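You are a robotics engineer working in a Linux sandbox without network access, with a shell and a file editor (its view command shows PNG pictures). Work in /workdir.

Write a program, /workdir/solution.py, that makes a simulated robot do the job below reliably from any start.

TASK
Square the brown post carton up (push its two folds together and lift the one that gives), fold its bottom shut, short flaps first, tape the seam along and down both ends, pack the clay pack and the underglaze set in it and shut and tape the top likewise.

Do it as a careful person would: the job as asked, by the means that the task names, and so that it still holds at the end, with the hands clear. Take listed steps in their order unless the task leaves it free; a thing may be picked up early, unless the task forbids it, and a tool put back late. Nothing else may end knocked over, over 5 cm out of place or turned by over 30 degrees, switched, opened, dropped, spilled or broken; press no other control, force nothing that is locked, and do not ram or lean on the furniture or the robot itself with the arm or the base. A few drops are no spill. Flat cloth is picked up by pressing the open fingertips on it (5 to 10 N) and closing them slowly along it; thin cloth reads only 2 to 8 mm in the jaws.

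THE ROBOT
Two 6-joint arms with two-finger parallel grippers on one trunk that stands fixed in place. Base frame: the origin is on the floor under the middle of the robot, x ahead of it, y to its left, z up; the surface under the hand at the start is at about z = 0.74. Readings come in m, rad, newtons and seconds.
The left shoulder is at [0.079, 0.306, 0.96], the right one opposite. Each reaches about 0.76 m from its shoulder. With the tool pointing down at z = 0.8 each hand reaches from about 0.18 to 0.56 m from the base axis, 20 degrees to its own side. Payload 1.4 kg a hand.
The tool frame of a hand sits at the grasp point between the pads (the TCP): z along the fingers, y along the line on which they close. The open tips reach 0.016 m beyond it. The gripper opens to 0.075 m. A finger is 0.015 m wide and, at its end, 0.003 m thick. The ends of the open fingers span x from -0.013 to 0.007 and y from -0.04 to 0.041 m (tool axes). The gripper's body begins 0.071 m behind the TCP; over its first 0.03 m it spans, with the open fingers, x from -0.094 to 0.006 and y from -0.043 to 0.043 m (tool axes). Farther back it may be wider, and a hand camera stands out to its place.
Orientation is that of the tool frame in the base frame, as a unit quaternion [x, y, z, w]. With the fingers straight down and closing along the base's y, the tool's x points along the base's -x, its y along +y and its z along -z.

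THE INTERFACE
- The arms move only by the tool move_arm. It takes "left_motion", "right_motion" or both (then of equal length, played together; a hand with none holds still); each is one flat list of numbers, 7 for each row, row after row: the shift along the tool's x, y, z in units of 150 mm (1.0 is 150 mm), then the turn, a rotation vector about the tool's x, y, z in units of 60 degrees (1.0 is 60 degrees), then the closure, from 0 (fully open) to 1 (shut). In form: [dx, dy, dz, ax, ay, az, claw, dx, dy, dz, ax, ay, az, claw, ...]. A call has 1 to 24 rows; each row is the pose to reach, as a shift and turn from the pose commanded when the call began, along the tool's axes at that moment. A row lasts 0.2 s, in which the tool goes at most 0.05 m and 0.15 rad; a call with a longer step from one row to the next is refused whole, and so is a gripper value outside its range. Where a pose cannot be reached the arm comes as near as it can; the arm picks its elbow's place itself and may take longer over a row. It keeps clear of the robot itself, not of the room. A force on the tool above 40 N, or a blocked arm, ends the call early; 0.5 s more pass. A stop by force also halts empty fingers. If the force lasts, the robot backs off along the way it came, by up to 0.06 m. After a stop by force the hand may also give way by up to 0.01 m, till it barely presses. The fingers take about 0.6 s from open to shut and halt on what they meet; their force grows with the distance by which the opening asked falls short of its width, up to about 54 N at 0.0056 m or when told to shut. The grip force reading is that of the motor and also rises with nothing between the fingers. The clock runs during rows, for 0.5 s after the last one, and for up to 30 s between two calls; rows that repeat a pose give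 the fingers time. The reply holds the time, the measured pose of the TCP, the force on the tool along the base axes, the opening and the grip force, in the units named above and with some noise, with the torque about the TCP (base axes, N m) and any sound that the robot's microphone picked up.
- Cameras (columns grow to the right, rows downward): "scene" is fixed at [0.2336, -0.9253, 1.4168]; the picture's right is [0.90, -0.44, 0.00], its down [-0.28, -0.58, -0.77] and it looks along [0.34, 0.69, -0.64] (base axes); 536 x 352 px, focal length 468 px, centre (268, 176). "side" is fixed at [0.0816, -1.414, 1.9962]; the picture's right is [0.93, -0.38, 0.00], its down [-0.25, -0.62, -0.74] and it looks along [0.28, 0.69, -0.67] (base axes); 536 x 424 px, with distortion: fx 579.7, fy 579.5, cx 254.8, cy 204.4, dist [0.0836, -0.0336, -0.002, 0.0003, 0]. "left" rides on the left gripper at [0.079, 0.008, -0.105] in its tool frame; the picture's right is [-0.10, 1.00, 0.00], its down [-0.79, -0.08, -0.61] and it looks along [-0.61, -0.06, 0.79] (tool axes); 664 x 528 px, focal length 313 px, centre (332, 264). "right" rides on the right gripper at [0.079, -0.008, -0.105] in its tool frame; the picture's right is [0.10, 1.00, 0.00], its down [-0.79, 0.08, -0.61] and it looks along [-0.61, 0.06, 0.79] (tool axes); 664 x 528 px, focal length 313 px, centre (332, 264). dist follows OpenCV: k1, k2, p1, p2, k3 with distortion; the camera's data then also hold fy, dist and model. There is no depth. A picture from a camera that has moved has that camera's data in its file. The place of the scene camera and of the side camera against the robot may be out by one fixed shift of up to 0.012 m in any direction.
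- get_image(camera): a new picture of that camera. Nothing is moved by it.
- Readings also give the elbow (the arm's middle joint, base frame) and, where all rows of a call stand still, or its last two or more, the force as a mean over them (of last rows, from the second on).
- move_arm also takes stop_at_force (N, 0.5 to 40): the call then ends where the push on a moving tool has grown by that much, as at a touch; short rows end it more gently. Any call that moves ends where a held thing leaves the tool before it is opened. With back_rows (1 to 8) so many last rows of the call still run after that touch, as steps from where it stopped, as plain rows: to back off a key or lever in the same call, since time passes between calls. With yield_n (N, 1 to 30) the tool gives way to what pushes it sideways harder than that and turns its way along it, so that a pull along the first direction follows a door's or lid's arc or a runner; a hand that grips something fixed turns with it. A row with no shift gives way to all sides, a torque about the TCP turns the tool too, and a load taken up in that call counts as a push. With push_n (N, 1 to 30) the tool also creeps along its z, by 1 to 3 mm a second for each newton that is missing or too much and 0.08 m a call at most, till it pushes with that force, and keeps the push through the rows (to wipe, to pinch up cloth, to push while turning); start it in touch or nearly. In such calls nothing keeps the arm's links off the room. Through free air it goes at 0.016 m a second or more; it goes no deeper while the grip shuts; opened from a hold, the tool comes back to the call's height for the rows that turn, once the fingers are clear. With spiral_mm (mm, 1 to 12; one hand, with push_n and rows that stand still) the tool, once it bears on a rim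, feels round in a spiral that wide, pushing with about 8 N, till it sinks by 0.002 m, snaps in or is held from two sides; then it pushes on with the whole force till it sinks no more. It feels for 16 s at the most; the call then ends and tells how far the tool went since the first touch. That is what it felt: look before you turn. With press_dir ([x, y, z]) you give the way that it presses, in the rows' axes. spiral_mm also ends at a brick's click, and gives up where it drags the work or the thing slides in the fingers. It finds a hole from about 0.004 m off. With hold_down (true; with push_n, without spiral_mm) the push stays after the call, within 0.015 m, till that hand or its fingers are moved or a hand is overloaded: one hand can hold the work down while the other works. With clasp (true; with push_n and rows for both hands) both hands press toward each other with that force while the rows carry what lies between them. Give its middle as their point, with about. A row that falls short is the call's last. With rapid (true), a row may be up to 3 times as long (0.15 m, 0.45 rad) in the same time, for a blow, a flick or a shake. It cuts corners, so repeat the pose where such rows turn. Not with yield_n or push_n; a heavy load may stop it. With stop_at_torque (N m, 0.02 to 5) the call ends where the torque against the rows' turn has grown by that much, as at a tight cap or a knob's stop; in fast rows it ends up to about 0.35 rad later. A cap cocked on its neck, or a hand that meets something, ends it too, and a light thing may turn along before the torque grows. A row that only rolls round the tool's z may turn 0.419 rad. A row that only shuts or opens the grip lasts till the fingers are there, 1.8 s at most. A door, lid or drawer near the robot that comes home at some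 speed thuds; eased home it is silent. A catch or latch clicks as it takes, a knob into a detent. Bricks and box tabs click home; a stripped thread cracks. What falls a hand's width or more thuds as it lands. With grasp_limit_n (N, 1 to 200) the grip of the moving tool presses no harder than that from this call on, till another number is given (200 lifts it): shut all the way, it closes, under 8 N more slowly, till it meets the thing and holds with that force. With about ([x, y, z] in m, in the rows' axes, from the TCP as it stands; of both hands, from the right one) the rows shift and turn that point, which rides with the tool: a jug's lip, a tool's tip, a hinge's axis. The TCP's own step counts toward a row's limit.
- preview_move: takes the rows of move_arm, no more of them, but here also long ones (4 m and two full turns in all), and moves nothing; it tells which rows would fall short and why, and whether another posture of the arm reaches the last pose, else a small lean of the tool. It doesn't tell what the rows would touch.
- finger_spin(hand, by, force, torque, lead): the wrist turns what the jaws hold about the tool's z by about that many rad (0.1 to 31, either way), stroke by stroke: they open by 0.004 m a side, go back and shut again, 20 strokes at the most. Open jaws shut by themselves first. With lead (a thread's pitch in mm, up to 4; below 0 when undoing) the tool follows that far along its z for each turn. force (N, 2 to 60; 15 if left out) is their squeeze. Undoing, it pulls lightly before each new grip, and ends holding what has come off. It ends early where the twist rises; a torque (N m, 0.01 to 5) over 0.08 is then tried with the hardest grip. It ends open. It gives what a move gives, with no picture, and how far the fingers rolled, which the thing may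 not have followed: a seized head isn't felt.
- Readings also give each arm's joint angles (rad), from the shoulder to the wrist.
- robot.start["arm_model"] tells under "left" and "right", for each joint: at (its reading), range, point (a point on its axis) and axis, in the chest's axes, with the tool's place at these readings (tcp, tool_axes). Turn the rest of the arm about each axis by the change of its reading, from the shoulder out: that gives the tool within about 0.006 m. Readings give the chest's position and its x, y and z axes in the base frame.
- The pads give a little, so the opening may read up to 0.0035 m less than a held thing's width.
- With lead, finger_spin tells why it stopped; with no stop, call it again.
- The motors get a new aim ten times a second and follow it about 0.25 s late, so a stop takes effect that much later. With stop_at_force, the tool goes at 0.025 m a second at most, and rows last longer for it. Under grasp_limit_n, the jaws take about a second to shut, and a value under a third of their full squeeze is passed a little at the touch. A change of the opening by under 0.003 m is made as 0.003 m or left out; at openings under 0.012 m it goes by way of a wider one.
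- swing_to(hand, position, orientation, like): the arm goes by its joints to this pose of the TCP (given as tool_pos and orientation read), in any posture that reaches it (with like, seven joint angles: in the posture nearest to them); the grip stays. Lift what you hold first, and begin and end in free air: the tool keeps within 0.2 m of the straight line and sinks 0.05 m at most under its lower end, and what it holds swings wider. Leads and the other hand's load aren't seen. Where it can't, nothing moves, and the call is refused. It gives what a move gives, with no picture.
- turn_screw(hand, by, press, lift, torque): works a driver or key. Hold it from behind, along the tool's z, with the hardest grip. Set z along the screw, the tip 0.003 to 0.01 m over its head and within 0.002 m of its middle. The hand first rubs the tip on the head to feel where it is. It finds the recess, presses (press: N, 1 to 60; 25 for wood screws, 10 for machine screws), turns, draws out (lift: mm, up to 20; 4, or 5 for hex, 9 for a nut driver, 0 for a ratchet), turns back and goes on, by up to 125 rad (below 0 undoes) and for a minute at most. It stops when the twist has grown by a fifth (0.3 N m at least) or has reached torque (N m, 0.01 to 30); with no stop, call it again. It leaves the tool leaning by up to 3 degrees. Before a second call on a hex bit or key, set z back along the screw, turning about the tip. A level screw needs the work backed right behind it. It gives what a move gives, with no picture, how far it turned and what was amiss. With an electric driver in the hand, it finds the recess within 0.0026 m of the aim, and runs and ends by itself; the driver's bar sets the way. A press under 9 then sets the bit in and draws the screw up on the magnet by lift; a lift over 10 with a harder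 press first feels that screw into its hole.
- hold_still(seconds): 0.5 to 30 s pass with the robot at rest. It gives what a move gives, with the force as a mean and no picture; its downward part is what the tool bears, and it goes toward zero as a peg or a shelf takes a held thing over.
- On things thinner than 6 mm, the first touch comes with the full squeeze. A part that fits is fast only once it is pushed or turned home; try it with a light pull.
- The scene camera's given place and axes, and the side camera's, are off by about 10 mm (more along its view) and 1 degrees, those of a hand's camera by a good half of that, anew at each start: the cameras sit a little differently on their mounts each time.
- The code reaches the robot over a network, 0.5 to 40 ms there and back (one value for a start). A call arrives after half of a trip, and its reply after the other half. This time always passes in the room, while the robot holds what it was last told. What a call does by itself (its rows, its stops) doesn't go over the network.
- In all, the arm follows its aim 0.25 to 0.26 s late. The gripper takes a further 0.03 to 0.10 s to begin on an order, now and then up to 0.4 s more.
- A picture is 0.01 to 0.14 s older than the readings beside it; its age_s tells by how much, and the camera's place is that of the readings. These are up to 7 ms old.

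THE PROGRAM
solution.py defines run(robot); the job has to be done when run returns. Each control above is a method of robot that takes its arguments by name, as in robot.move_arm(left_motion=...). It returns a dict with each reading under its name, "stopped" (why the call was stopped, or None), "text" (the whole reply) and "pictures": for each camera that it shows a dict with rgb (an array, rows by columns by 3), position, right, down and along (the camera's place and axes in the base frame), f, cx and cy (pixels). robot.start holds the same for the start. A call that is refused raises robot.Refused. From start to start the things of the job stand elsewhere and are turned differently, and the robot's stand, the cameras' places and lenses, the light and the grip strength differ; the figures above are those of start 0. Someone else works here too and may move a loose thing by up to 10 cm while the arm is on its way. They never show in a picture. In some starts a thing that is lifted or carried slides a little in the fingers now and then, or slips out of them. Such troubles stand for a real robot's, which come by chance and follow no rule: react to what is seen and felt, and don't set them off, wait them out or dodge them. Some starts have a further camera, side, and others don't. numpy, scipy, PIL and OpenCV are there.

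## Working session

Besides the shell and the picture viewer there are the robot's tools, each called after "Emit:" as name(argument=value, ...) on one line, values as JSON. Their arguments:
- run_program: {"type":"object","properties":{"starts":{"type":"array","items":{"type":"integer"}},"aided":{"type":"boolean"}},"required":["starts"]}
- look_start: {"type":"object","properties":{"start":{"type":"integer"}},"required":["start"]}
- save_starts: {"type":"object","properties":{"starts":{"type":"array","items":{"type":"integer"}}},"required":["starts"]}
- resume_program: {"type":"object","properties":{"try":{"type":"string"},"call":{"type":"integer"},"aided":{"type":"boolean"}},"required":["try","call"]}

Start 0 reads:
time: 0.0
left_tool_pos: [0.2997, 0.3994, 0.9518]
left_orientation: [-0.002, 1.0, 0.004, -0.002]
left_contact_force: [-0.1, -1.0, 0.0]
left_ft_torque: [0.04, -0.01, 0.01]
left_width: 0.075
left_gripper_force: 0.0
left_joint angles: [-0.332, 0.115, 0.0, 1.817, 1.211, 1.581, -0.328]
left_elbow: [0.1079, 0.3159, 1.2221]
right_tool_pos: [0.3707, -0.2929, 0.9522]
right_orientation: [0.0, 1.0, 0.004, 0.002]
right_contact_force: [0.1, 0.7, 0.2]
right_ft_torque: [-0.01, -0.02, -0.01]
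right_width: 0.075
right_gripper_force: 0.0
right_joint angles: [0.016, 0.318, 0.0, 1.566, 1.255, 1.564, 0.016]
right_elbow: [0.1619, -0.298, 1.211]
chest position: [-0.0001, -0.0, 0.9599]
chest axes: [[1.0, 0.0, 0.0], [0.0, 1.0, 0.0], [0.0, 0.0, 1.0]]
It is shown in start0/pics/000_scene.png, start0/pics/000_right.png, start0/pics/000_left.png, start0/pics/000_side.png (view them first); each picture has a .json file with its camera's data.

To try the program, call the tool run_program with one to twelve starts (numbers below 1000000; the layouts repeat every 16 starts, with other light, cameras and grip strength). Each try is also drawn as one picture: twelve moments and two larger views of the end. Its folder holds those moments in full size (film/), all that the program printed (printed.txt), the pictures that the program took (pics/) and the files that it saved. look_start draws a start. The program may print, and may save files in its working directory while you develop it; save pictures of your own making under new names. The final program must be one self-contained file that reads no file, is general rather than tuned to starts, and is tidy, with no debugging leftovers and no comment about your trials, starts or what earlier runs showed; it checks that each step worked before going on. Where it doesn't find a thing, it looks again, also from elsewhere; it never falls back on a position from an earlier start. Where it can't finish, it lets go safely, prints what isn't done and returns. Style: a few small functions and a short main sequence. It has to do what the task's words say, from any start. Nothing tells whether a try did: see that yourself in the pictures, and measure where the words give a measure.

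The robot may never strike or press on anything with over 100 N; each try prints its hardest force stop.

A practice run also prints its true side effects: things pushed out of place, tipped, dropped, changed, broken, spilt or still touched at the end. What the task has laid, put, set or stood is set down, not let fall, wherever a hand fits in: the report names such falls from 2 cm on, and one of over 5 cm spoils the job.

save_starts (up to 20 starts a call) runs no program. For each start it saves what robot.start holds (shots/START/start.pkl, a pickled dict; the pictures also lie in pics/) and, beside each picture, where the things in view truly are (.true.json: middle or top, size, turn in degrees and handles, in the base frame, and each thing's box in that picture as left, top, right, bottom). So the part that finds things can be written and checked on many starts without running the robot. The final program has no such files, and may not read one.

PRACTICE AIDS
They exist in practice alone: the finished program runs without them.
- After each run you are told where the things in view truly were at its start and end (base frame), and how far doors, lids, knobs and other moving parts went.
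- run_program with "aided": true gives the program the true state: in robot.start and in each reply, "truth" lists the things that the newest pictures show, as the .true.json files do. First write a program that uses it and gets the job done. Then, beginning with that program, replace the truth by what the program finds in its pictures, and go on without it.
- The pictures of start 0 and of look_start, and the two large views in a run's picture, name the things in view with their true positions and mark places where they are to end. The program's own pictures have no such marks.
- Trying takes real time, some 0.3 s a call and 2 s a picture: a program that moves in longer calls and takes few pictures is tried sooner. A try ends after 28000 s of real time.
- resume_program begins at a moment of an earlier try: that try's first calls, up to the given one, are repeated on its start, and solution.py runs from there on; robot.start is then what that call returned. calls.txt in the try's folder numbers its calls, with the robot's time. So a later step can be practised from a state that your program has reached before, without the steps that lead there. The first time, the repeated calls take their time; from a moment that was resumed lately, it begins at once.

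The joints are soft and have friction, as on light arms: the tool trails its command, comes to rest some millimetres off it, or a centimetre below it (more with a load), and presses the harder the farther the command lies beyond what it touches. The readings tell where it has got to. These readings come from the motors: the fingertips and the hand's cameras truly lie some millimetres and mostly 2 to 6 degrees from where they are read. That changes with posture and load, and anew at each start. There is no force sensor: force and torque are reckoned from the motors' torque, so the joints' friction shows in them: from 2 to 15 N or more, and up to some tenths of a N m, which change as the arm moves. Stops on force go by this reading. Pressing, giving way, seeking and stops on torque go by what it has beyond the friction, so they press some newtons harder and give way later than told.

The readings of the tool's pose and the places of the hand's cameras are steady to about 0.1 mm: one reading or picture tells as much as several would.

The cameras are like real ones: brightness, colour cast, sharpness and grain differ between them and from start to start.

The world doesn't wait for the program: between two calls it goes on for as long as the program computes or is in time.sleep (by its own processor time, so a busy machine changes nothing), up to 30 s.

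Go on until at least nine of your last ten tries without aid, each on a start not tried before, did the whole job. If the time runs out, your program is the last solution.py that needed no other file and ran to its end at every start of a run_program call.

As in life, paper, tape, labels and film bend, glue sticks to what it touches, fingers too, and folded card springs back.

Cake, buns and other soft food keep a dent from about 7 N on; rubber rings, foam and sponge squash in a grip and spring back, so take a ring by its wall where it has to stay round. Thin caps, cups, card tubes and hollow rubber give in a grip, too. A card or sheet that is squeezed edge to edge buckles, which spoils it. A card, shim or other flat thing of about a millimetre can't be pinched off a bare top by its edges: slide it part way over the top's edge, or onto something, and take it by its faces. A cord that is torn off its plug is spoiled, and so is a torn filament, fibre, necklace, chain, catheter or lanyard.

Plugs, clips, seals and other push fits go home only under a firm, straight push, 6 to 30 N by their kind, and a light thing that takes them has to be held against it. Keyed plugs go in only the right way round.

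```bash
cd /workdir; ls -laR . | head -50; nproc; free -g; python3 -V; python3 -c "import cv2, scipy, numpy; print(cv2.__version__, scipy.__version__, numpy.__version__)"
```

```text
.:
total 16
drwxr-xr-x  4 agent agent 4096 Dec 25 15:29 .
drwxr-xr-x 22 root  root  4096 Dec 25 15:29 ..
drwxr-xr-x  2 agent agent 4096 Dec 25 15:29 pics
drwxr-xr-x  3 agent agent 4096 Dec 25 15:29 start0

./pics:
total 8
drwxr-xr-x 2 agent agent 4096 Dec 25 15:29 .
drwxr-xr-x 4 agent agent 4096 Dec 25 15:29 ..

./start0:
total 12
drwxr-xr-x 3 agent agent 4096 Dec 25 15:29 .
drwxr-xr-x 4 agent agent 4096 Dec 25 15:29 ..
drwxr-xr-x 2 agent agent 4096 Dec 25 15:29 pics

./start0/pics:
total 1572
drwxr-xr-x 2 agent agent   4096 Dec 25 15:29 .
drwxr-xr-x 3 agent agent   4096 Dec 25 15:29 ..
-rw-r--r-- 1 agent agent    198 Jan  1  1970 000_left.json
-rw-r--r-- 1 agent agent 436950 Jan  1  1970 000_left.png
-rw-r--r-- 1 agent agent    198 Jan  1  1970 000_right.json
-rw-r--r-- 1 agent agent 456509 Jan  1  1970 000_right.png
-rw-r--r-- 1 agent agent    198 Jan  1  1970 000_scene.json
-rw-r--r-- 1 agent agent 314906 Jan  1  1970 000_scene.png
-rw-r--r-- 1 agent agent    276 Jan  1  1970 000_side.json
-rw-r--r-- 1 agent agent 369841 Jan  1  1970 000_side.png
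2
               total        used        free      shared  buff/cache   available
Mem:               3           0           3           0           0           3
Swap:              0           0           0
Python 3.13.15
4.12.0 1.16.1 2.3.5
```

View /workdir/start0/pics/000_scene.png

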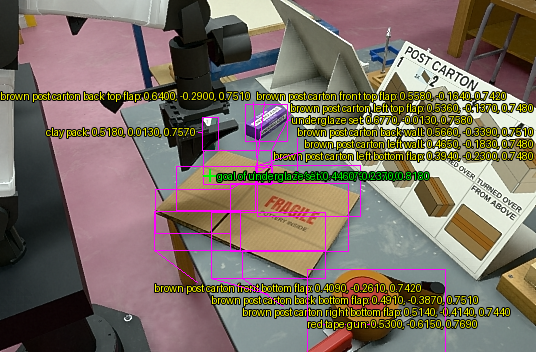

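View /workdir/start0/pics/000_right.png

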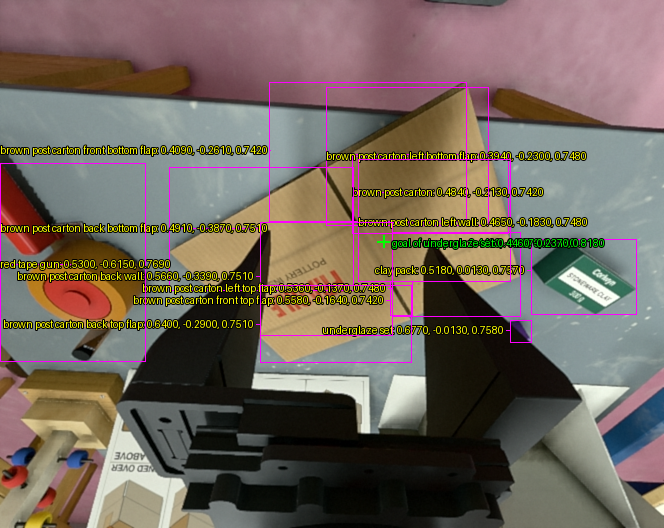

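View /workdir/start0/pics/000_left.png

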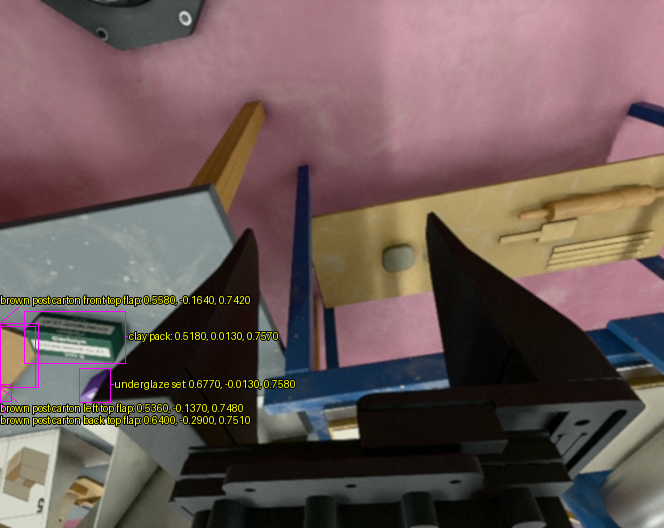

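View /workdir/start0/pics/000_side.png

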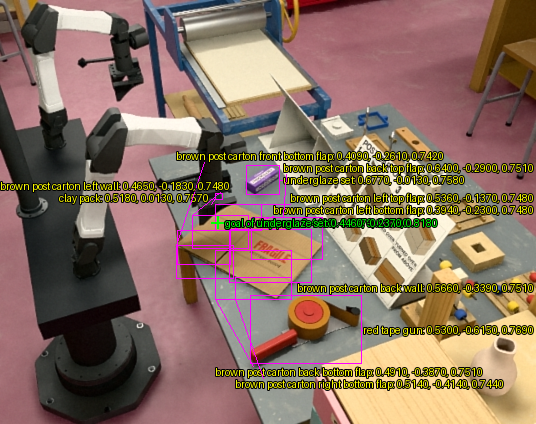

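Emit:
save_starts(starts=[0,1,2,3,4,5,6,7,8,9,10,11,12,13,14,15])

```text
shots/0: start.pkl, pics/000_scene.true.json, pics/000_right.true.json, pics/000_left.true.json, pics/000_side.true.json
shots/1: start.pkl, pics/000_scene.true.json, pics/000_right.true.json, pics/000_left.true.json, pics/000_side.true.json
shots/2: start.pkl, pics/000_scene.true.json, pics/000_right.true.json, pics/000_left.true.json, pics/000_side.true.json
shots/3: start.pkl, pics/000_scene.true.json, pics/000_right.true.json, pics/000_left.true.json, pics/000_side.true.json
shots/4: start.pkl, pics/000_scene.true.json, pics/000_right.true.json, pics/000_left.true.json, pics/000_side.true.json
shots/5: start.pkl, pics/000_scene.true.json, pics/000_right.true.json, pics/000_left.true.json, pics/000_side.true.json
shots/6: start.pkl, pics/000_scene.true.json, pics/000_right.true.json, pics/000_left.true.json, pics/000_side.true.json
shots/7: start.pkl, pics/000_scene.true.json, pics/000_right.true.json, pics/000_left.true.json, pics/000_side.true.json
shots/8: start.pkl, pics/000_scene.true.json, pics/000_right.true.json, pics/000_left.true.json, pics/000_side.true.json
shots/9: start.pkl, pics/000_scene.true.json, pics/000_right.true.json, pics/000_left.true.json, pics/000_side.true.json
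shots/10: start.pkl, pics/000_scene.true.json, pics/000_right.true.json, pics/000_left.true.json, pics/000_side.true.json
shots/11: start.pkl, pics/000_scene.true.json, pics/000_right.true.json, pics/000_left.true.json, pics/000_side.true.json
shots/12: start.pkl, pics/000_scene.true.json, pics/000_right.true.json, pics/000_left.true.json, pics/000_side.true.json
shots/13: start.pkl, pics/000_scene.true.json, pics/000_right.true.json, pics/000_left.true.json, pics/000_side.true.json
shots/14: start.pkl, pics/000_scene.true.json, pics/000_right.true.json, pics/000_left.true.json, pics/000_side.true.json
shots/15: start.pkl, pics/000_scene.true.json, pics/000_right.true.json, pics/000_left.true.json, pics/000_side.true.json
```

```bash
cd /workdir; cat start0/pics/*.json; ls -R shots | head -40
```

```text
{"position": [0.2212, 0.406, 1.0572], "right": [0.0926, 0.9957, 0.0088], "down": [0.7902, -0.0788, 0.6078], "along": [0.6058, -0.0495, -0.7941], "f": 312.8, "cx": 332.0, "cy": 264.0, "age_s": 0.048}{"position": [0.2907, -0.3014, 1.0582], "right": [-0.0978, 0.9951, 0.0071], "down": [0.7856, 0.0729, 0.6145], "along": [0.611, 0.0658, -0.7889], "f": 312.8, "cx": 332.0, "cy": 264.0, "age_s": 0.041}{"position": [0.2336, -0.9253, 1.4168], "right": [0.8973, -0.4414, 0.0], "down": [-0.284, -0.5774, -0.7654], "along": [0.3378, 0.6868, -0.6435], "f": 467.5, "cx": 268.0, "cy": 176.0, "age_s": 0.104}{"position": [0.0816, -1.414, 1.9962], "right": [0.9262, -0.3772, 0.0], "down": [-0.2523, -0.6195, -0.7434], "along": [0.2804, 0.6885, -0.6689], "f": 579.7, "cx": 254.8, "cy": 204.4, "fy": 579.5, "dist": [0.0836, -0.0336, -0.002, 0.0003, 0], "model": "radial", "age_s": 0.092}shots:
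0
1
10
11
12
13
14
15
2
3
4
5
6
7
8
9

shots/0:
pics
start.pkl

shots/0/pics:
000_left.json
000_left.png
000_left.true.json
000_right.json
000_right.png
000_right.true.json
000_scene.json
000_scene.png
000_scene.true.json
000_side.json
000_side.png
000_side.true.json

shots/1:
pics
start.pkl
```

```bash
cd /workdir; cat shots/0/pics/000_side.true.json; python3 -c "
import pickle
d=pickle.load(open('shots/0/start.pkl','rb'))
for k,v in d.items():
    if k=='pictures':
        for c,p in v.items(): print(c,{kk:(vv if kk!='rgb' else vv.shape) for kk,vv in p.items()})
    else: print(k,':',v)
"
```

```text
{"time_s": 0.0, "things": [{"name": "brown post carton", "centre": [0.484, -0.213, 0.742], "size": [0.22, 0.101, 0.004], "yaw": -57.0, "tilt": 0, "foot_top_z": [0.74, 0.743]}, {"name": "clay pack", "centre": [0.518, 0.013, 0.757], "size": [0.1, 0.052, 0.034], "yaw": 63.0, "tilt": 0, "foot_top_z": [0.74, 0.774], "box": [215, 193, 222, 199]}, {"name": "brown post carton inside", "top": [0.446, -0.237, 0.818], "size": [0.208, 0.138], "yaw": -57.0}, {"name": "underglaze set", "centre": [0.677, -0.013, 0.758], "size": [0.12, 0.045, 0.036], "yaw": 25.0, "tilt": 0, "foot_top_z": [0.74, 0.776], "box": [246, 165, 279, 194]}, {"name": "brown post carton left bottom flap", "centre": [0.394, -0.23, 0.748], "handles": [[0.382, -0.266, 0.749]], "moves": "turns", "axis": [0.54, -0.84, 0.03], "pivot": [0.426, -0.209, 0.748], "now": 0.0, "shut_open": [90.0, 0.0], "box": [177, 230, 230, 264]}, {"name": "brown post carton front bottom flap", "centre": [0.409, -0.261, 0.742], "handles": [[0.365, -0.248, 0.742]], "moves": "turns", "axis": [-0.55, 0.84, 0.0], "pivot": [0.441, -0.24, 0.742], "now": 0.0, "shut_open": [90.0, 0.0], "box": [176, 245, 233, 278]}, {"name": "brown post carton left wall",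 "centre": [0.465, -0.183, 0.748], "moves": "turns", "axis": [-0.84, -0.55, 0.0], "pivot": [0.506, -0.246, 0.749], "now": 2.0, "shut_open": [90.0, 0.0], "box": [192, 215, 248, 248]}, {"name": "brown post carton back bottom flap", "centre": [0.491, -0.387, 0.751], "handles": [[0.486, -0.433, 0.751]], "moves": "turns", "axis": [0.55, -0.84, 0.0], "pivot": [0.523, -0.366, 0.751], "now": 0.0, "shut_open": [90.0, 0.0], "box": [215, 250, 291, 299]}, {"name": "brown post carton right bottom flap", "centre": [0.514, -0.414, 0.744], "handles": [[0.476, -0.41, 0.744]], "moves": "turns", "axis": [-0.54, 0.84, -0.03], "pivot": [0.546, -0.393, 0.744], "now": -0.0, "shut_open": [90.0, 0.0], "box": [235, 277, 291, 299]}, {"name": "brown post carton back wall", "centre": [0.566, -0.339, 0.751], "moves": "turns", "axis": [-0.84, -0.55, 0.0], "pivot": [0.626, -0.431, 0.749], "now": 178.0, "shut_open": [90.0, 0.0], "box": [229, 229, 311, 282]}, {"name": "brown post carton left top flap", "centre": [0.536, -0.137, 0.748], "handles": [[0.561, -0.121, 0.748]], "moves": "turns", "axis": [-0.54, 0.84, -0.03], "pivot": [0.504, -0.158, 0.748], "now": 0.0, "shut_open": [90.0, 0.0], "box": [215, 204, 261, 230]}, {"name": "brown post carton front top flap", "centre": [0.558, -0.164, 0.742], "handles": [[0.583, -0.148, 0.742]], "moves": "turns", "axis": [0.55, -0.84, 0.0], "pivot": [0.526, -0.185, 0.742], "now": 0.0, "shut_open": [90.0, 0.0]}, {"name": "brown post carton back top flap", "centre": [0.64, -0.29, 0.751], "handles": [[0.665, -0.274, 0.751]], "moves": "turns", "axis": [-0.55, 0.84, 0.0], "pivot": [0.608, -0.311, 0.751], "now": 0.0, "shut_open": [90.0, 0.0], "box": [251, 217, 322, 259]}, {"name": "red tape gun", "centre": [0.53, -0.615, 0.769], "size": [0.307, 0.125, 0.058], "yaw": 9.0, "tilt":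 0, "foot_top_z": [0.74, 0.798], "handles": [[0.44, -0.646, 0.769]], "box": [250, 295, 361, 363]}]}stopped : None
text : time: 0.0
left_tool_pos: [0.2997, 0.3994, 0.9518]
left_orientation: [-0.002, 1.0, 0.004, -0.002]
left_contact_force: [-0.1, -1.0, 0.0]
left_ft_torque: [0.04, -0.01, 0.01]
left_width: 0.075
left_gripper_force: 0.0
left_joint angles: [-0.332, 0.115, 0.0, 1.817, 1.211, 1.581, -0.328]
left_elbow: [0.1079, 0.3159, 1.2221]
right_tool_pos: [0.3707, -0.2929, 0.9522]
right_orientation: [0.0, 1.0, 0.004, 0.002]
right_contact_force: [0.1, 0.7, 0.2]
right_ft_torque: [-0.01, -0.02, -0.01]
right_width: 0.075
right_gripper_force: 0.0
right_joint angles: [0.016, 0.318, 0.0, 1.566, 1.255, 1.564, 0.016]
right_elbow: [0.1619, -0.298, 1.211]
chest position: [-0.0001, -0.0, 0.9599]
chest axes: [[1.0, 0.0, 0.0], [0.0, 1.0, 0.0], [0.0, 0.0, 1.0]]
time : 0.0
left_tool_pos : [0.2997, 0.3994, 0.9518]
left_orientation : [-0.002, 1.0, 0.004, -0.002]
left_contact_force : [-0.1, -1.0, 0.0]
left_ft_torque : [0.04, -0.01, 0.01]
left_width : 0.075
left_gripper_force : 0.0
left_joint angles : [-0.332, 0.115, 0.0, 1.817, 1.211, 1.581, -0.328]
left_elbow : [0.1079, 0.3159, 1.2221]
right_tool_pos : [0.3707, -0.2929, 0.9522]
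right_orientation : [0.0, 1.0, 0.004, 0.002]
right_contact_force : [0.1, 0.7, 0.2]
right_ft_torque : [-0.01, -0.02, -0.01]
right_width : 0.075
right_gripper_force : 0.0
right_joint angles : [0.016, 0.318, 0.0, 1.566, 1.255, 1.564, 0.016]
right_elbow : [0.1619, -0.298, 1.211]
chest position : [-0.0001, -0.0, 0.9599]
chest axes : [[1.0, 0.0, 0.0], [0.0, 1.0, 0.0], [0.0, 0.0, 1.0]]
scene {'position': array([ 0.2336, -0.9253,  1.4168]), 'right': array([ 0.8973, -0.4414,  0.    ]), 'down': array([-0.284 , -0.5774, -0.7654]), 'along': array([ 0.3378,  0.6868, -0.6435]), 'f': 467.5, 'cx': 268.0, 'cy': 176.0, 'age_s': 0.104, 'rgb': (352, 536, 3)}
right {'position': array([ 0.2907, -0.3014,  1.0582]), 'right': array([-0.0978,  0.9951,  0.0071]), 'down': array([0.7856, 0.0729, 0.6145]), 'along': array([ 0.611 ,  0.0658, -0.7889]), 'f': 312.8, 'cx': 332.0, 'cy': 264.0, 'age_s': 0.041, 'rgb': (528, 664, 3)}
left {'position': array([0.2212, 0.406 , 1.0572]), 'right': array([0.0926, 0.9957, 0.0088]), 'down': array([ 0.7902, -0.0788,  0.6078]), 'along': array([ 0.6058, -0.0495, -0.7941]), 'f': 312.8, 'cx': 332.0, 'cy': 264.0, 'age_s': 0.048, 'rgb': (528, 664, 3)}
side {'position': array([ 0.0816, -1.414 ,  1.9962]), 'right': array([ 0.9262, -0.3772,  0.    ]), 'down': array([-0.2523, -0.6195, -0.7434]), 'along': array([ 0.2804,  0.6885, -0.6689]), 'f': 579.7, 'cx': 254.8, 'cy': 204.4, 'fy': 579.5, 'dist': array([ 0.0836, -0.0336, -0.002 ,  0.0003,  0.    ]), 'model': 'radial', 'age_s': 0.092, 'rgb': (424, 536, 3)}
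arm_model : {'left': {'at': [-0.33196, 0.11589, 0.0, 1.81602, 1.21056, 1.58074, -0.3276], 'range': [[-2.58309, 3.01942], [-1.53589, 2.05949], [0.0, 0.0], [0.03491, 3.05433], [-1.53589, 1.53589], [0.03491, 3.10669], [-2.05949, 2.05949]], 'point': [[0.06, 0.3, -0.0409], [0.0789, 0.3065, 0.0], [0.0789, 0.3065, 0.0], [0.1078, 0.3164, 0.2622], [0.3445, 0.398, 0.2318], [0.3818, 0.4109, 0.1577], [0.3443, 0.3983, 0.1225]], 'axis': [[0.0, 0.0, -1.0], [-0.3258, 0.9454, 0.0], [0.0, 0.0, 0.0], [-0.3258, 0.9454, 0.0], [-0.3258, 0.9454, 0.0], [0.9454, 0.3258, -0.001], [0.0042, -0.0091, 1.0]], 'slides': [False, False, False, False, False, False, False], 'tcp': [0.2997, 0.3993, -0.0083], 'tool_axes': [[-1.0, -0.0043, 0.0042], [-0.0043, 1.0, 0.0091], [-0.0042, 0.0091, -1.0]]}, 'right': {'at': [0.01623, 0.31748, 0.0, 1.56556, 1.25542, 1.56294, 0.01658], 'range': [[-2.58309, 3.01942], [-1.53589, 2.05949], [0.0, 0.0], [0.03491, 3.05433], [-1.53589, 1.53589], [0.03491, 3.10669], [-2.05949, 2.05949]], 'point': [[0.06, -0.3, -0.0409], [0.08, -0.2996, 0.0], [0.08, -0.2996, 0.0], [0.1624, -0.2983, 0.2508], [0.414, -0.2942, 0.2327], [0.4537, -0.2936, 0.1588], [0.4143, -0.2939, 0.1234]], 'axis': [[0.0, 0.0, 1.0], [-0.0163, 0.9999, 0.0], [0.0, 0.0, 0.0], [-0.0163, 0.9999, 0.0], [-0.0163, 0.9999, 0.0], [-0.9999, -0.0163, -0.0032], [0.003, 0.0079, -1.0]], 'slides': [False, False, False, False, False, False, False], 'tcp': [0.3707, -0.2929, -0.0078], 'tool_axes': [[-1.0, 0.0003, -0.003], [0.0002, 1.0, 0.0079], [0.003, 0.0079, -1.0]]}}
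```

```bash
cd /workdir; mkdir -p v; python3 -c "
import cv2,numpy as np
for c in ['scene','side','right']:
    im=cv2.imread(f'shots/0/pics/000_{c}.png'); cv2.imwrite(f'v/{c}0.png',cv2.resize(im,None,fx=2.5,fy=2.5,interpolation=cv2.INTER_CUBIC))
for k in range(2):
  ims=[cv2.imread(f'shots/{i}/pics/000_scene.png') for i in range(k*8,k*8+8)]
  ims=[cv2.resize(i,(536,352)) for i in ims]+[np.zeros((352,536,3),np.uint8)]
  cv2.imwrite(f'v/scenes{k}.png',np.vstack([np.hstack(ims[r*3:r*3+3]) for r in range(3)]))
"
```

```text
(no output)
```

View /workdir/v/scene0.png

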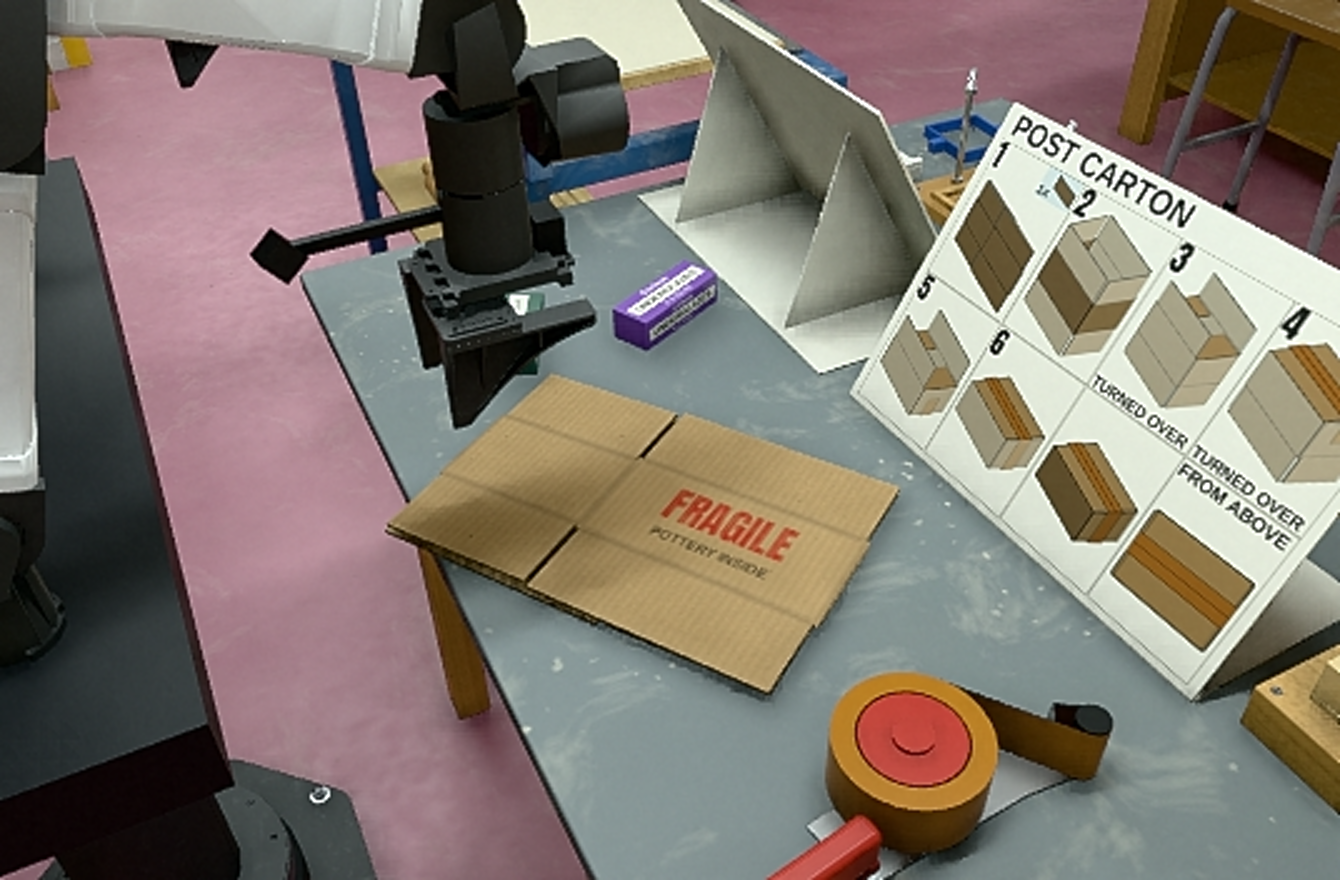

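View /workdir/v/side0.png

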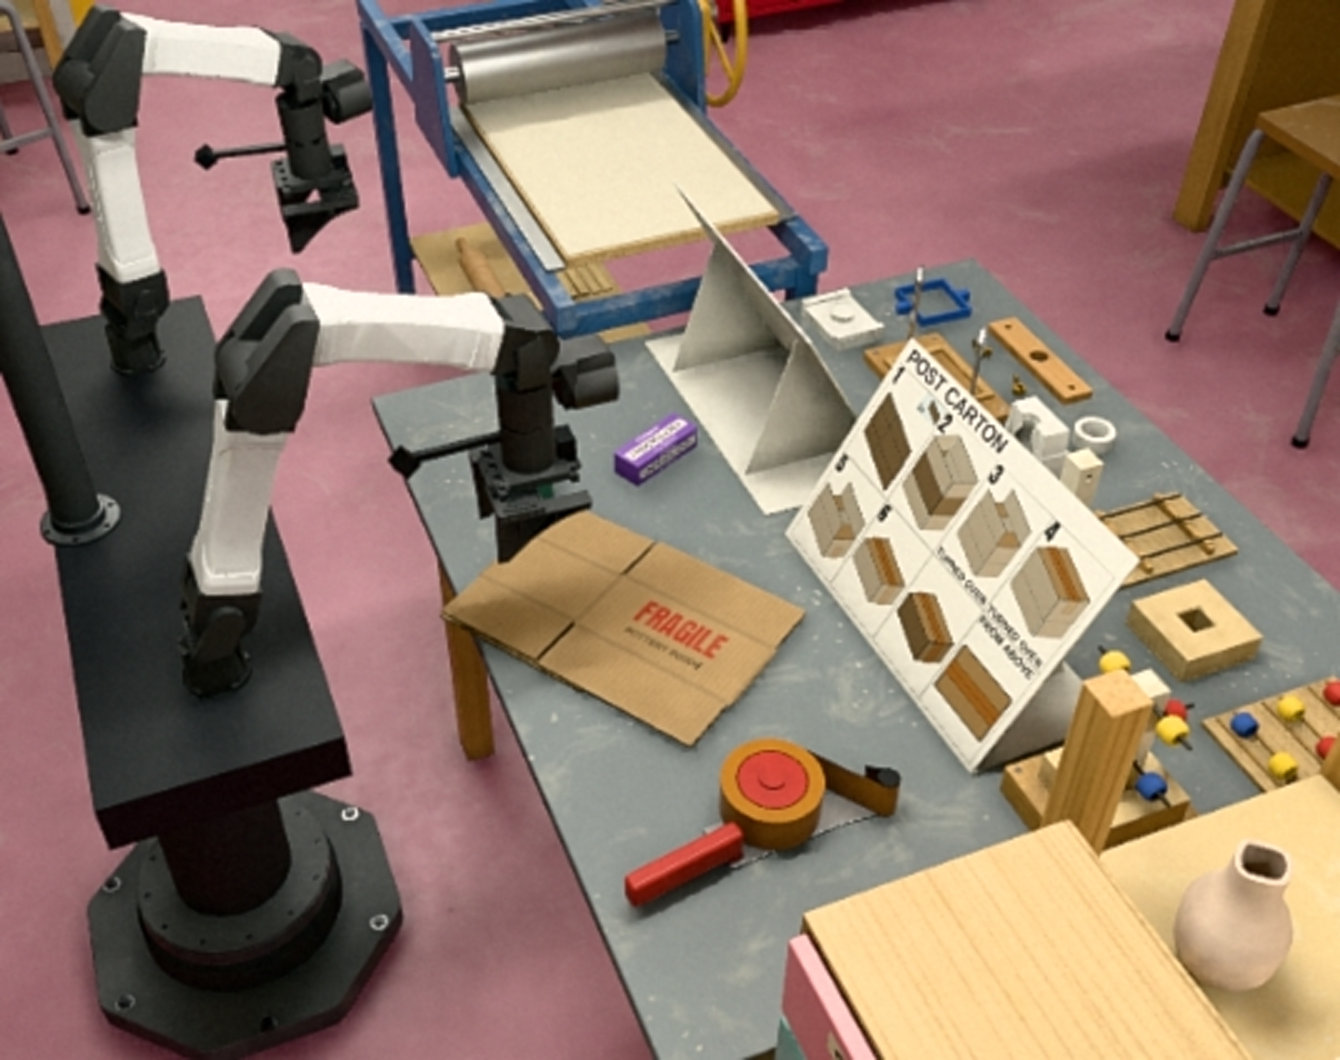

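View /workdir/v/scenes0.png

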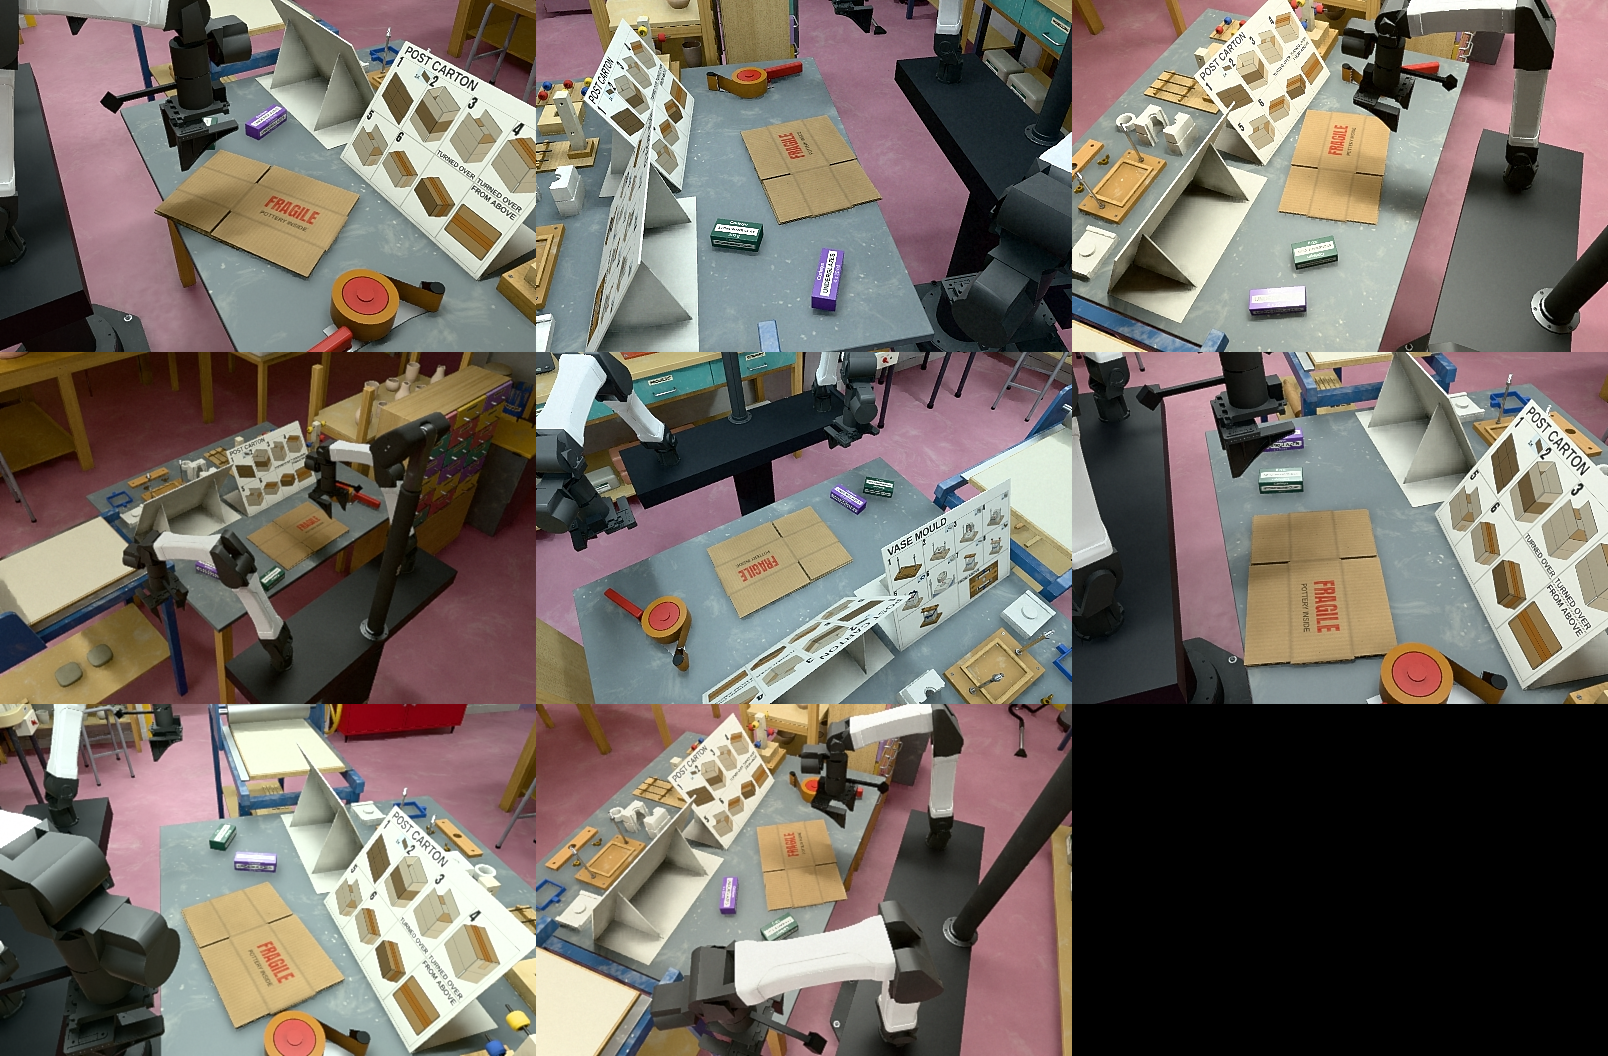

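View /workdir/v/scenes1.png

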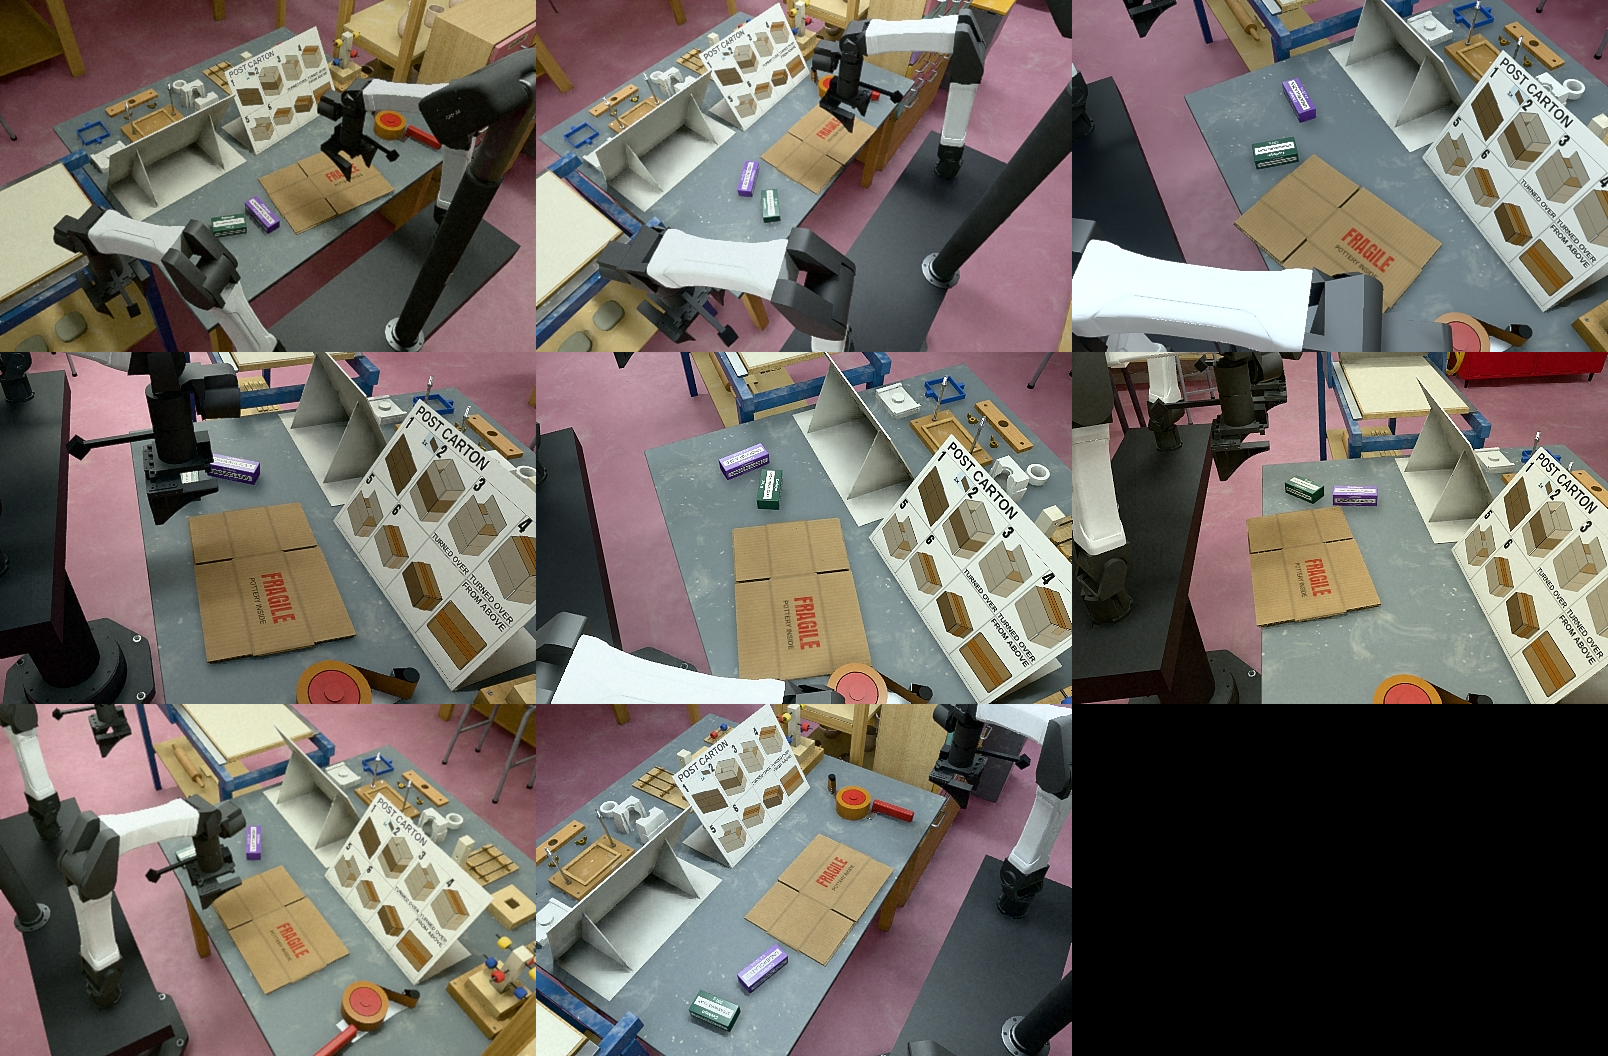

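```bash
cd /workdir; cat > tab.py <<'E'
import json,glob,pickle,numpy as np
for s in range(16):
    th={}
    for f in glob.glob(f'shots/{s}/pics/*.true.json'):
        for t in json.load(open(f))['things']: th[t['name']]=t
    d=pickle.load(open(f'shots/{s}/start.pkl','rb'))
    print(s, list(d['pictures']), 'L',d['left_tool_pos'],'R',d['right_tool_pos'],'chest',d['chest position'], 'scene',d['pictures']['scene']['position'], d['pictures']['scene']['f'],d['pictures']['scene']['rgb'].shape, d['pictures']['left']['f'],d['pictures']['left']['rgb'].shape)
    for n in th:
        if 'flap' in n or 'wall' in n: continue
        t=th[n]; print('    ',n,t.get('centre',t.get('top')),t['size'],t['yaw'],t.get('handles',''),t.get('foot_top_z'))
E
python3 tab.py
```

```text
0 ['scene', 'right', 'left', 'side'] L [0.2997, 0.3994, 0.9518] R [0.3707, -0.2929, 0.9522] chest [-0.0001, -0.0, 0.9599] scene [ 0.2336 -0.9253  1.4168] 467.5 (352, 536, 3) 312.8 (528, 664, 3)
     brown post carton [0.484, -0.213, 0.742] [0.22, 0.101, 0.004] -57.0  [0.74, 0.743]
     clay pack [0.518, 0.013, 0.757] [0.1, 0.052, 0.034] 63.0  [0.74, 0.774]
     brown post carton inside [0.446, -0.237, 0.818] [0.208, 0.138] -57.0  None
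     underglaze set [0.677, -0.013, 0.758] [0.12, 0.045, 0.036] 25.0  [0.74, 0.776]
     red tape gun [0.53, -0.615, 0.769] [0.307, 0.125, 0.058] 9.0 [[0.44, -0.646, 0.769]] [0.74, 0.798]
1 ['scene', 'right', 'left', 'side'] L [0.3276, 0.5279, 0.954] R [0.2626, -0.4604, 0.9709] chest [0.0, 0.0001, 0.96] scene [0.655  0.8081 1.5211] 483.6 (352, 536, 3) 312.8 (528, 664, 3)
     brown post carton [0.477, -0.072, 0.742] [0.22, 0.101, 0.004] -81.0  [0.74, 0.743]
     clay pack [0.678, 0.081, 0.757] [0.1, 0.052, 0.034] 160.0  [0.74, 0.774]
     brown post carton inside [0.433, -0.078, 0.818] [0.208, 0.138] -81.0  None
     underglaze set [0.514, 0.229, 0.758] [0.12, 0.045, 0.036] -112.0  [0.74, 0.776]
     red tape gun [0.557, -0.564, 0.769] [0.307, 0.125, 0.058] 15.0 [[0.471, -0.604, 0.769]] [0.74, 0.798]
2 ['scene', 'right', 'left', 'side'] L [0.2987, 0.4074, 0.9502] R [0.3504, -0.2879, 0.9761] chest [0.0, 0.0001, 0.9601] scene [0.1947 0.442  1.7018] 453.0 (352, 536, 3) 312.8 (528, 664, 3)
     brown post carton [0.49, -0.216, 0.742] [0.22, 0.101, 0.004] -79.0  [0.74, 0.743]
     clay pack [0.457, -0.005, 0.757] [0.1, 0.052, 0.034] 34.0  [0.74, 0.774]
     brown post carton inside [0.447, -0.225, 0.818] [0.208, 0.138] -79.0  None
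     underglaze set [0.485, 0.131, 0.758] [0.12, 0.045, 0.036] -155.0  [0.74, 0.776]
     red tape gun [0.461, -0.655, 0.769] [0.307, 0.125, 0.058] 31.0 [[0.39, -0.718, 0.769]] [0.74, 0.798]
3 ['scene', 'right', 'left', 'side'] L [0.3547, 0.4821, 0.9532] R [0.358, -0.2531, 0.9538] chest [0.0002, 0.0, 0.96] scene [-0.5141  0.895   2.0848] 483.6 (352, 536, 3) 312.8 (528, 664, 3)
     brown post carton [0.525, -0.16, 0.742] [0.22, 0.101, 0.004] -90.0  [0.74, 0.743]
     clay pack [0.399, 0.032, 0.757] [0.1, 0.052, 0.034] 96.0  [0.74, 0.774]
     brown post carton inside [0.48, -0.16, 0.818] [0.208, 0.138] -90.0  None
     underglaze set [0.585, 0.172, 0.758] [0.12, 0.045, 0.036] 21.0  [0.74, 0.776]
     red tape gun [0.554, -0.581, 0.769] [0.307, 0.125, 0.058] 10.0 [[0.465, -0.614, 0.769]] [0.74, 0.798]
4 ['scene', 'right', 'left', 'side'] L [0.3577, 0.1664, 0.952] R [0.3411, -0.5053, 0.9544] chest [0.0001, -0.0001, 0.96] scene [ 0.9979 -0.3655  1.5565] 325.3 (352, 536, 3) 312.8 (528, 664, 3)
     brown post carton [0.503, -0.067, 0.742] [0.22, 0.101, 0.004] -91.0  [0.74, 0.743]
     clay pack [0.441, 0.291, 0.757] [0.1, 0.052, 0.034] -136.0  [0.74, 0.774]
     brown post carton inside [0.459, -0.066, 0.818] [0.208, 0.138] -91.0  None
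     underglaze set [0.432, 0.163, 0.758] [0.12, 0.045, 0.036] 16.0  [0.74, 0.776]
     red tape gun [0.511, -0.511, 0.769] [0.307, 0.125, 0.058] 27.0 [[0.436, -0.57, 0.769]] [0.74, 0.798]Traceback (most recent call last):
  File "/workdir/tab.py", line 10, in <module>
    t=th[n]; print('    ',n,t.get('centre',t.get('top')),t['size'],t['yaw'],t.get('handles',''),t.get('foot_top_z'))
                                                         ~^^^^^^^^
KeyError: 'size'
```

```bash
cd /workdir; cat > tab.py <<'E'
import json,glob,pickle,numpy as np
for s in range(16):
    th={}
    for f in glob.glob(f'shots/{s}/pics/*.true.json'):
        for t in json.load(open(f))['things']: th[t['name']]=t
    d=pickle.load(open(f'shots/{s}/start.pkl','rb'))
    print(s, len(d['pictures']), 'L',d['left_tool_pos'],'R',d['right_tool_pos'], 'scene',d['pictures']['scene']['position'], d['pictures']['scene']['f'])
    out=[]
    for n in th:
        if 'flap' in n or 'wall' in n or 'inside' in n: continue
        t=th[n]; out.append(f"{n[-8:]} {t.get('centre',t.get('top'))} {t.get('yaw')}" + ('' if 'size' in t else str(t)))
    print('    ',' | '.join(out))
E
python3 tab.py
```

```text
0 4 L [0.2997, 0.3994, 0.9518] R [0.3707, -0.2929, 0.9522] scene [ 0.2336 -0.9253  1.4168] 467.5
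     t carton [0.484, -0.213, 0.742] -57.0 | lay pack [0.518, 0.013, 0.757] 63.0 | laze set [0.677, -0.013, 0.758] 25.0 | tape gun [0.53, -0.615, 0.769] 9.0
1 4 L [0.3276, 0.5279, 0.954] R [0.2626, -0.4604, 0.9709] scene [0.655  0.8081 1.5211] 483.6
     t carton [0.477, -0.072, 0.742] -81.0 | lay pack [0.678, 0.081, 0.757] 160.0 | laze set [0.514, 0.229, 0.758] -112.0 | tape gun [0.557, -0.564, 0.769] 15.0
2 4 L [0.2987, 0.4074, 0.9502] R [0.3504, -0.2879, 0.9761] scene [0.1947 0.442  1.7018] 453.0
     t carton [0.49, -0.216, 0.742] -79.0 | lay pack [0.457, -0.005, 0.757] 34.0 | laze set [0.485, 0.131, 0.758] -155.0 | tape gun [0.461, -0.655, 0.769] 31.0
3 4 L [0.3547, 0.4821, 0.9532] R [0.358, -0.2531, 0.9538] scene [-0.5141  0.895   2.0848] 483.6
     t carton [0.525, -0.16, 0.742] -90.0 | lay pack [0.399, 0.032, 0.757] 96.0 | laze set [0.585, 0.172, 0.758] 21.0 | tape gun [0.554, -0.581, 0.769] 10.0
4 4 L [0.3577, 0.1664, 0.952] R [0.3411, -0.5053, 0.9544] scene [ 0.9979 -0.3655  1.5565] 325.3
     t carton [0.503, -0.067, 0.742] -91.0 | lay pack [0.441, 0.291, 0.757] -136.0 | laze set [0.432, 0.163, 0.758] 16.0 | tape gun [0.511, -0.511, 0.769] 27.0 | s drawer [0.434, -0.892, 1.005] None{'name': 'cloths class drawer', 'centre': [0.434, -0.892, 1.005], 'handles': [[0.326, -0.892, 1.004]], 'moves': 'slides', 'axis': [-1.0, 0.0, 0.0], 'now': 0.0, 'shut_open': [0.0, 0.176]} | s drawer [0.434, -0.892, 0.897] None{'name': 'kidneys class drawer', 'centre': [0.434, -0.892, 0.897], 'handles': [[0.326, -0.892, 0.896]], 'moves': 'slides', 'axis': [-1.0, 0.0, 0.0], 'now': 0.0, 'shut_open': [0.0, 0.176]}
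5 4 L [0.2771, 0.4474, 0.9494] R [0.2904, -0.1644, 1.0164] scene [ 0.2645 -0.7955  1.4504] 483.2
     t carton [0.422, -0.138, 0.742] -101.0 | lay pack [0.401, 0.082, 0.757] 168.0 | laze set [0.43, 0.246, 0.758] 173.0
6 4 L [0.3234, 0.5273, 0.9535] R [0.2654, -0.4614, 0.9855] scene [ 0.4135 -0.7703  1.4541] 389.0
     t carton [0.502, -0.086, 0.742] -76.0 | lay pack [0.5, 0.28, 0.757] -119.0 | laze set [0.577, 0.129, 0.758] 162.0 | tape gun [0.508, -0.452, 0.769] 18.0
7 4 L [0.2773, 0.4428, 1.0081] R [0.3342, -0.2098, 0.952] scene [0.1559 0.5651 1.6514] 348.9
     t carton [0.432, -0.096, 0.742] -58.0 | lay pack [0.42, 0.115, 0.757] 57.0 | laze set [0.615, 0.062, 0.758] 113.0 | tape gun [0.508, -0.523, 0.769] 10.0
8 4 L [0.3682, 0.4597, 0.9519] R [0.327, -0.2206, 0.9522] scene [-0.2301  0.554   1.9211] 483.6
     lay pack [0.524, 0.088, 0.757] -119.0 | laze set [0.494, -0.014, 0.758] 177.0
9 4 L [0.2953, 0.4136, 0.9732] R [0.3304, -0.2144, 0.9792] scene [0.0475 0.4321 1.6611] 340.2
     t carton [0.483, -0.185, 0.742] -93.0 | lay pack [0.453, 0.053, 0.757] -46.0 | laze set [0.576, 0.015, 0.758] 119.0
10 4 L [0.2605, 0.4698, 0.9511] R [0.2657, -0.4572, 1.0087] scene [ 0.2423 -0.5688  1.6449] 483.6
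     t carton [0.43, -0.066, 0.742] -70.0 | lay pack [0.43, 0.115, 0.757] 165.0 | laze set [0.553, 0.243, 0.758] 86.0 | tape gun [0.498, -0.466, 0.769] 10.0
11 4 L [0.3057, 0.39, 0.9496] R [0.3429, -0.3168, 0.9521] scene [ 0.3324 -0.9356  1.4436] 483.6
     t carton [0.517, -0.246, 0.742] -94.0 | lay pack [0.418, -0.023, 0.757] -97.0 | laze set [0.531, 0.0, 0.758] -34.0 | tape gun [0.511, -0.646, 0.769] 28.0
12 4 L [0.3133, 0.544, 0.9533] R [0.3406, -0.5064, 0.9529] scene [ 0.3436 -0.6     1.6551] 483.6
     t carton [0.533, -0.058, 0.742] -105.0 | lay pack [0.56, 0.15, 0.757] -116.0 | laze set [0.531, 0.261, 0.758] -173.0 | tape gun [0.496, -0.396, 0.769] 7.0 | s drawer [0.434, -0.892, 1.005] None{'name': 'cloths class drawer', 'centre': [0.434, -0.892, 1.005], 'handles': [[0.326, -0.892, 1.004]], 'moves': 'slides', 'axis': [-1.0, 0.0, 0.0], 'now': 0.0, 'shut_open': [0.0, 0.176]} | s drawer [0.434, -0.892, 0.897] None{'name': 'kidneys class drawer', 'centre': [0.434, -0.892, 0.897], 'handles': [[0.326, -0.892, 0.896]], 'moves': 'slides', 'axis': [-1.0, 0.0, 0.0], 'now': 0.0, 'shut_open': [0.0, 0.176]} | s drawer [0.434, -0.892, 0.789] None{'name': 'fine brushes class drawer', 'centre': [0.434, -0.892, 0.789], 'handles': [[0.326, -0.892, 0.788]], 'moves': 'slides', 'axis': [-1.0, 0.0, 0.0], 'now': 0.0, 'shut_open': [0.0, 0.176]}
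13 4 L [0.2971, 0.1511, 0.9978] R [0.257, -0.0883, 1.0093] scene [ 0.3813 -0.8678  1.4359] 444.1
     t carton [0.395, -0.012, 0.742] -85.0 | lay pack [0.42, 0.187, 0.757] 137.0 | laze set [0.554, 0.132, 0.758] -10.0
14 4 L [0.2841, 0.4304, 1.0084] R [0.3356, -0.2055, 0.9521] scene [ 0.1438 -0.9477  1.8451] 483.6
     t carton [0.525, -0.16, 0.742] -90.0 | lay pack [0.425, 0.108, 0.757] -178.0 | laze set [0.613, 0.065, 0.758] -118.0
15 4 L [0.2651, 0.4565, 0.9989] R [0.2585, -0.4687, 0.9921] scene [0.1582 0.4668 1.7099] 446.4
     t carton [0.506, -0.104, 0.742] -93.0 | lay pack [0.538, 0.24, 0.757] 9.0 | laze set [0.505, 0.097, 0.758] 74.0 | tape gun [0.553, -0.535, 0.769] 3.0
```

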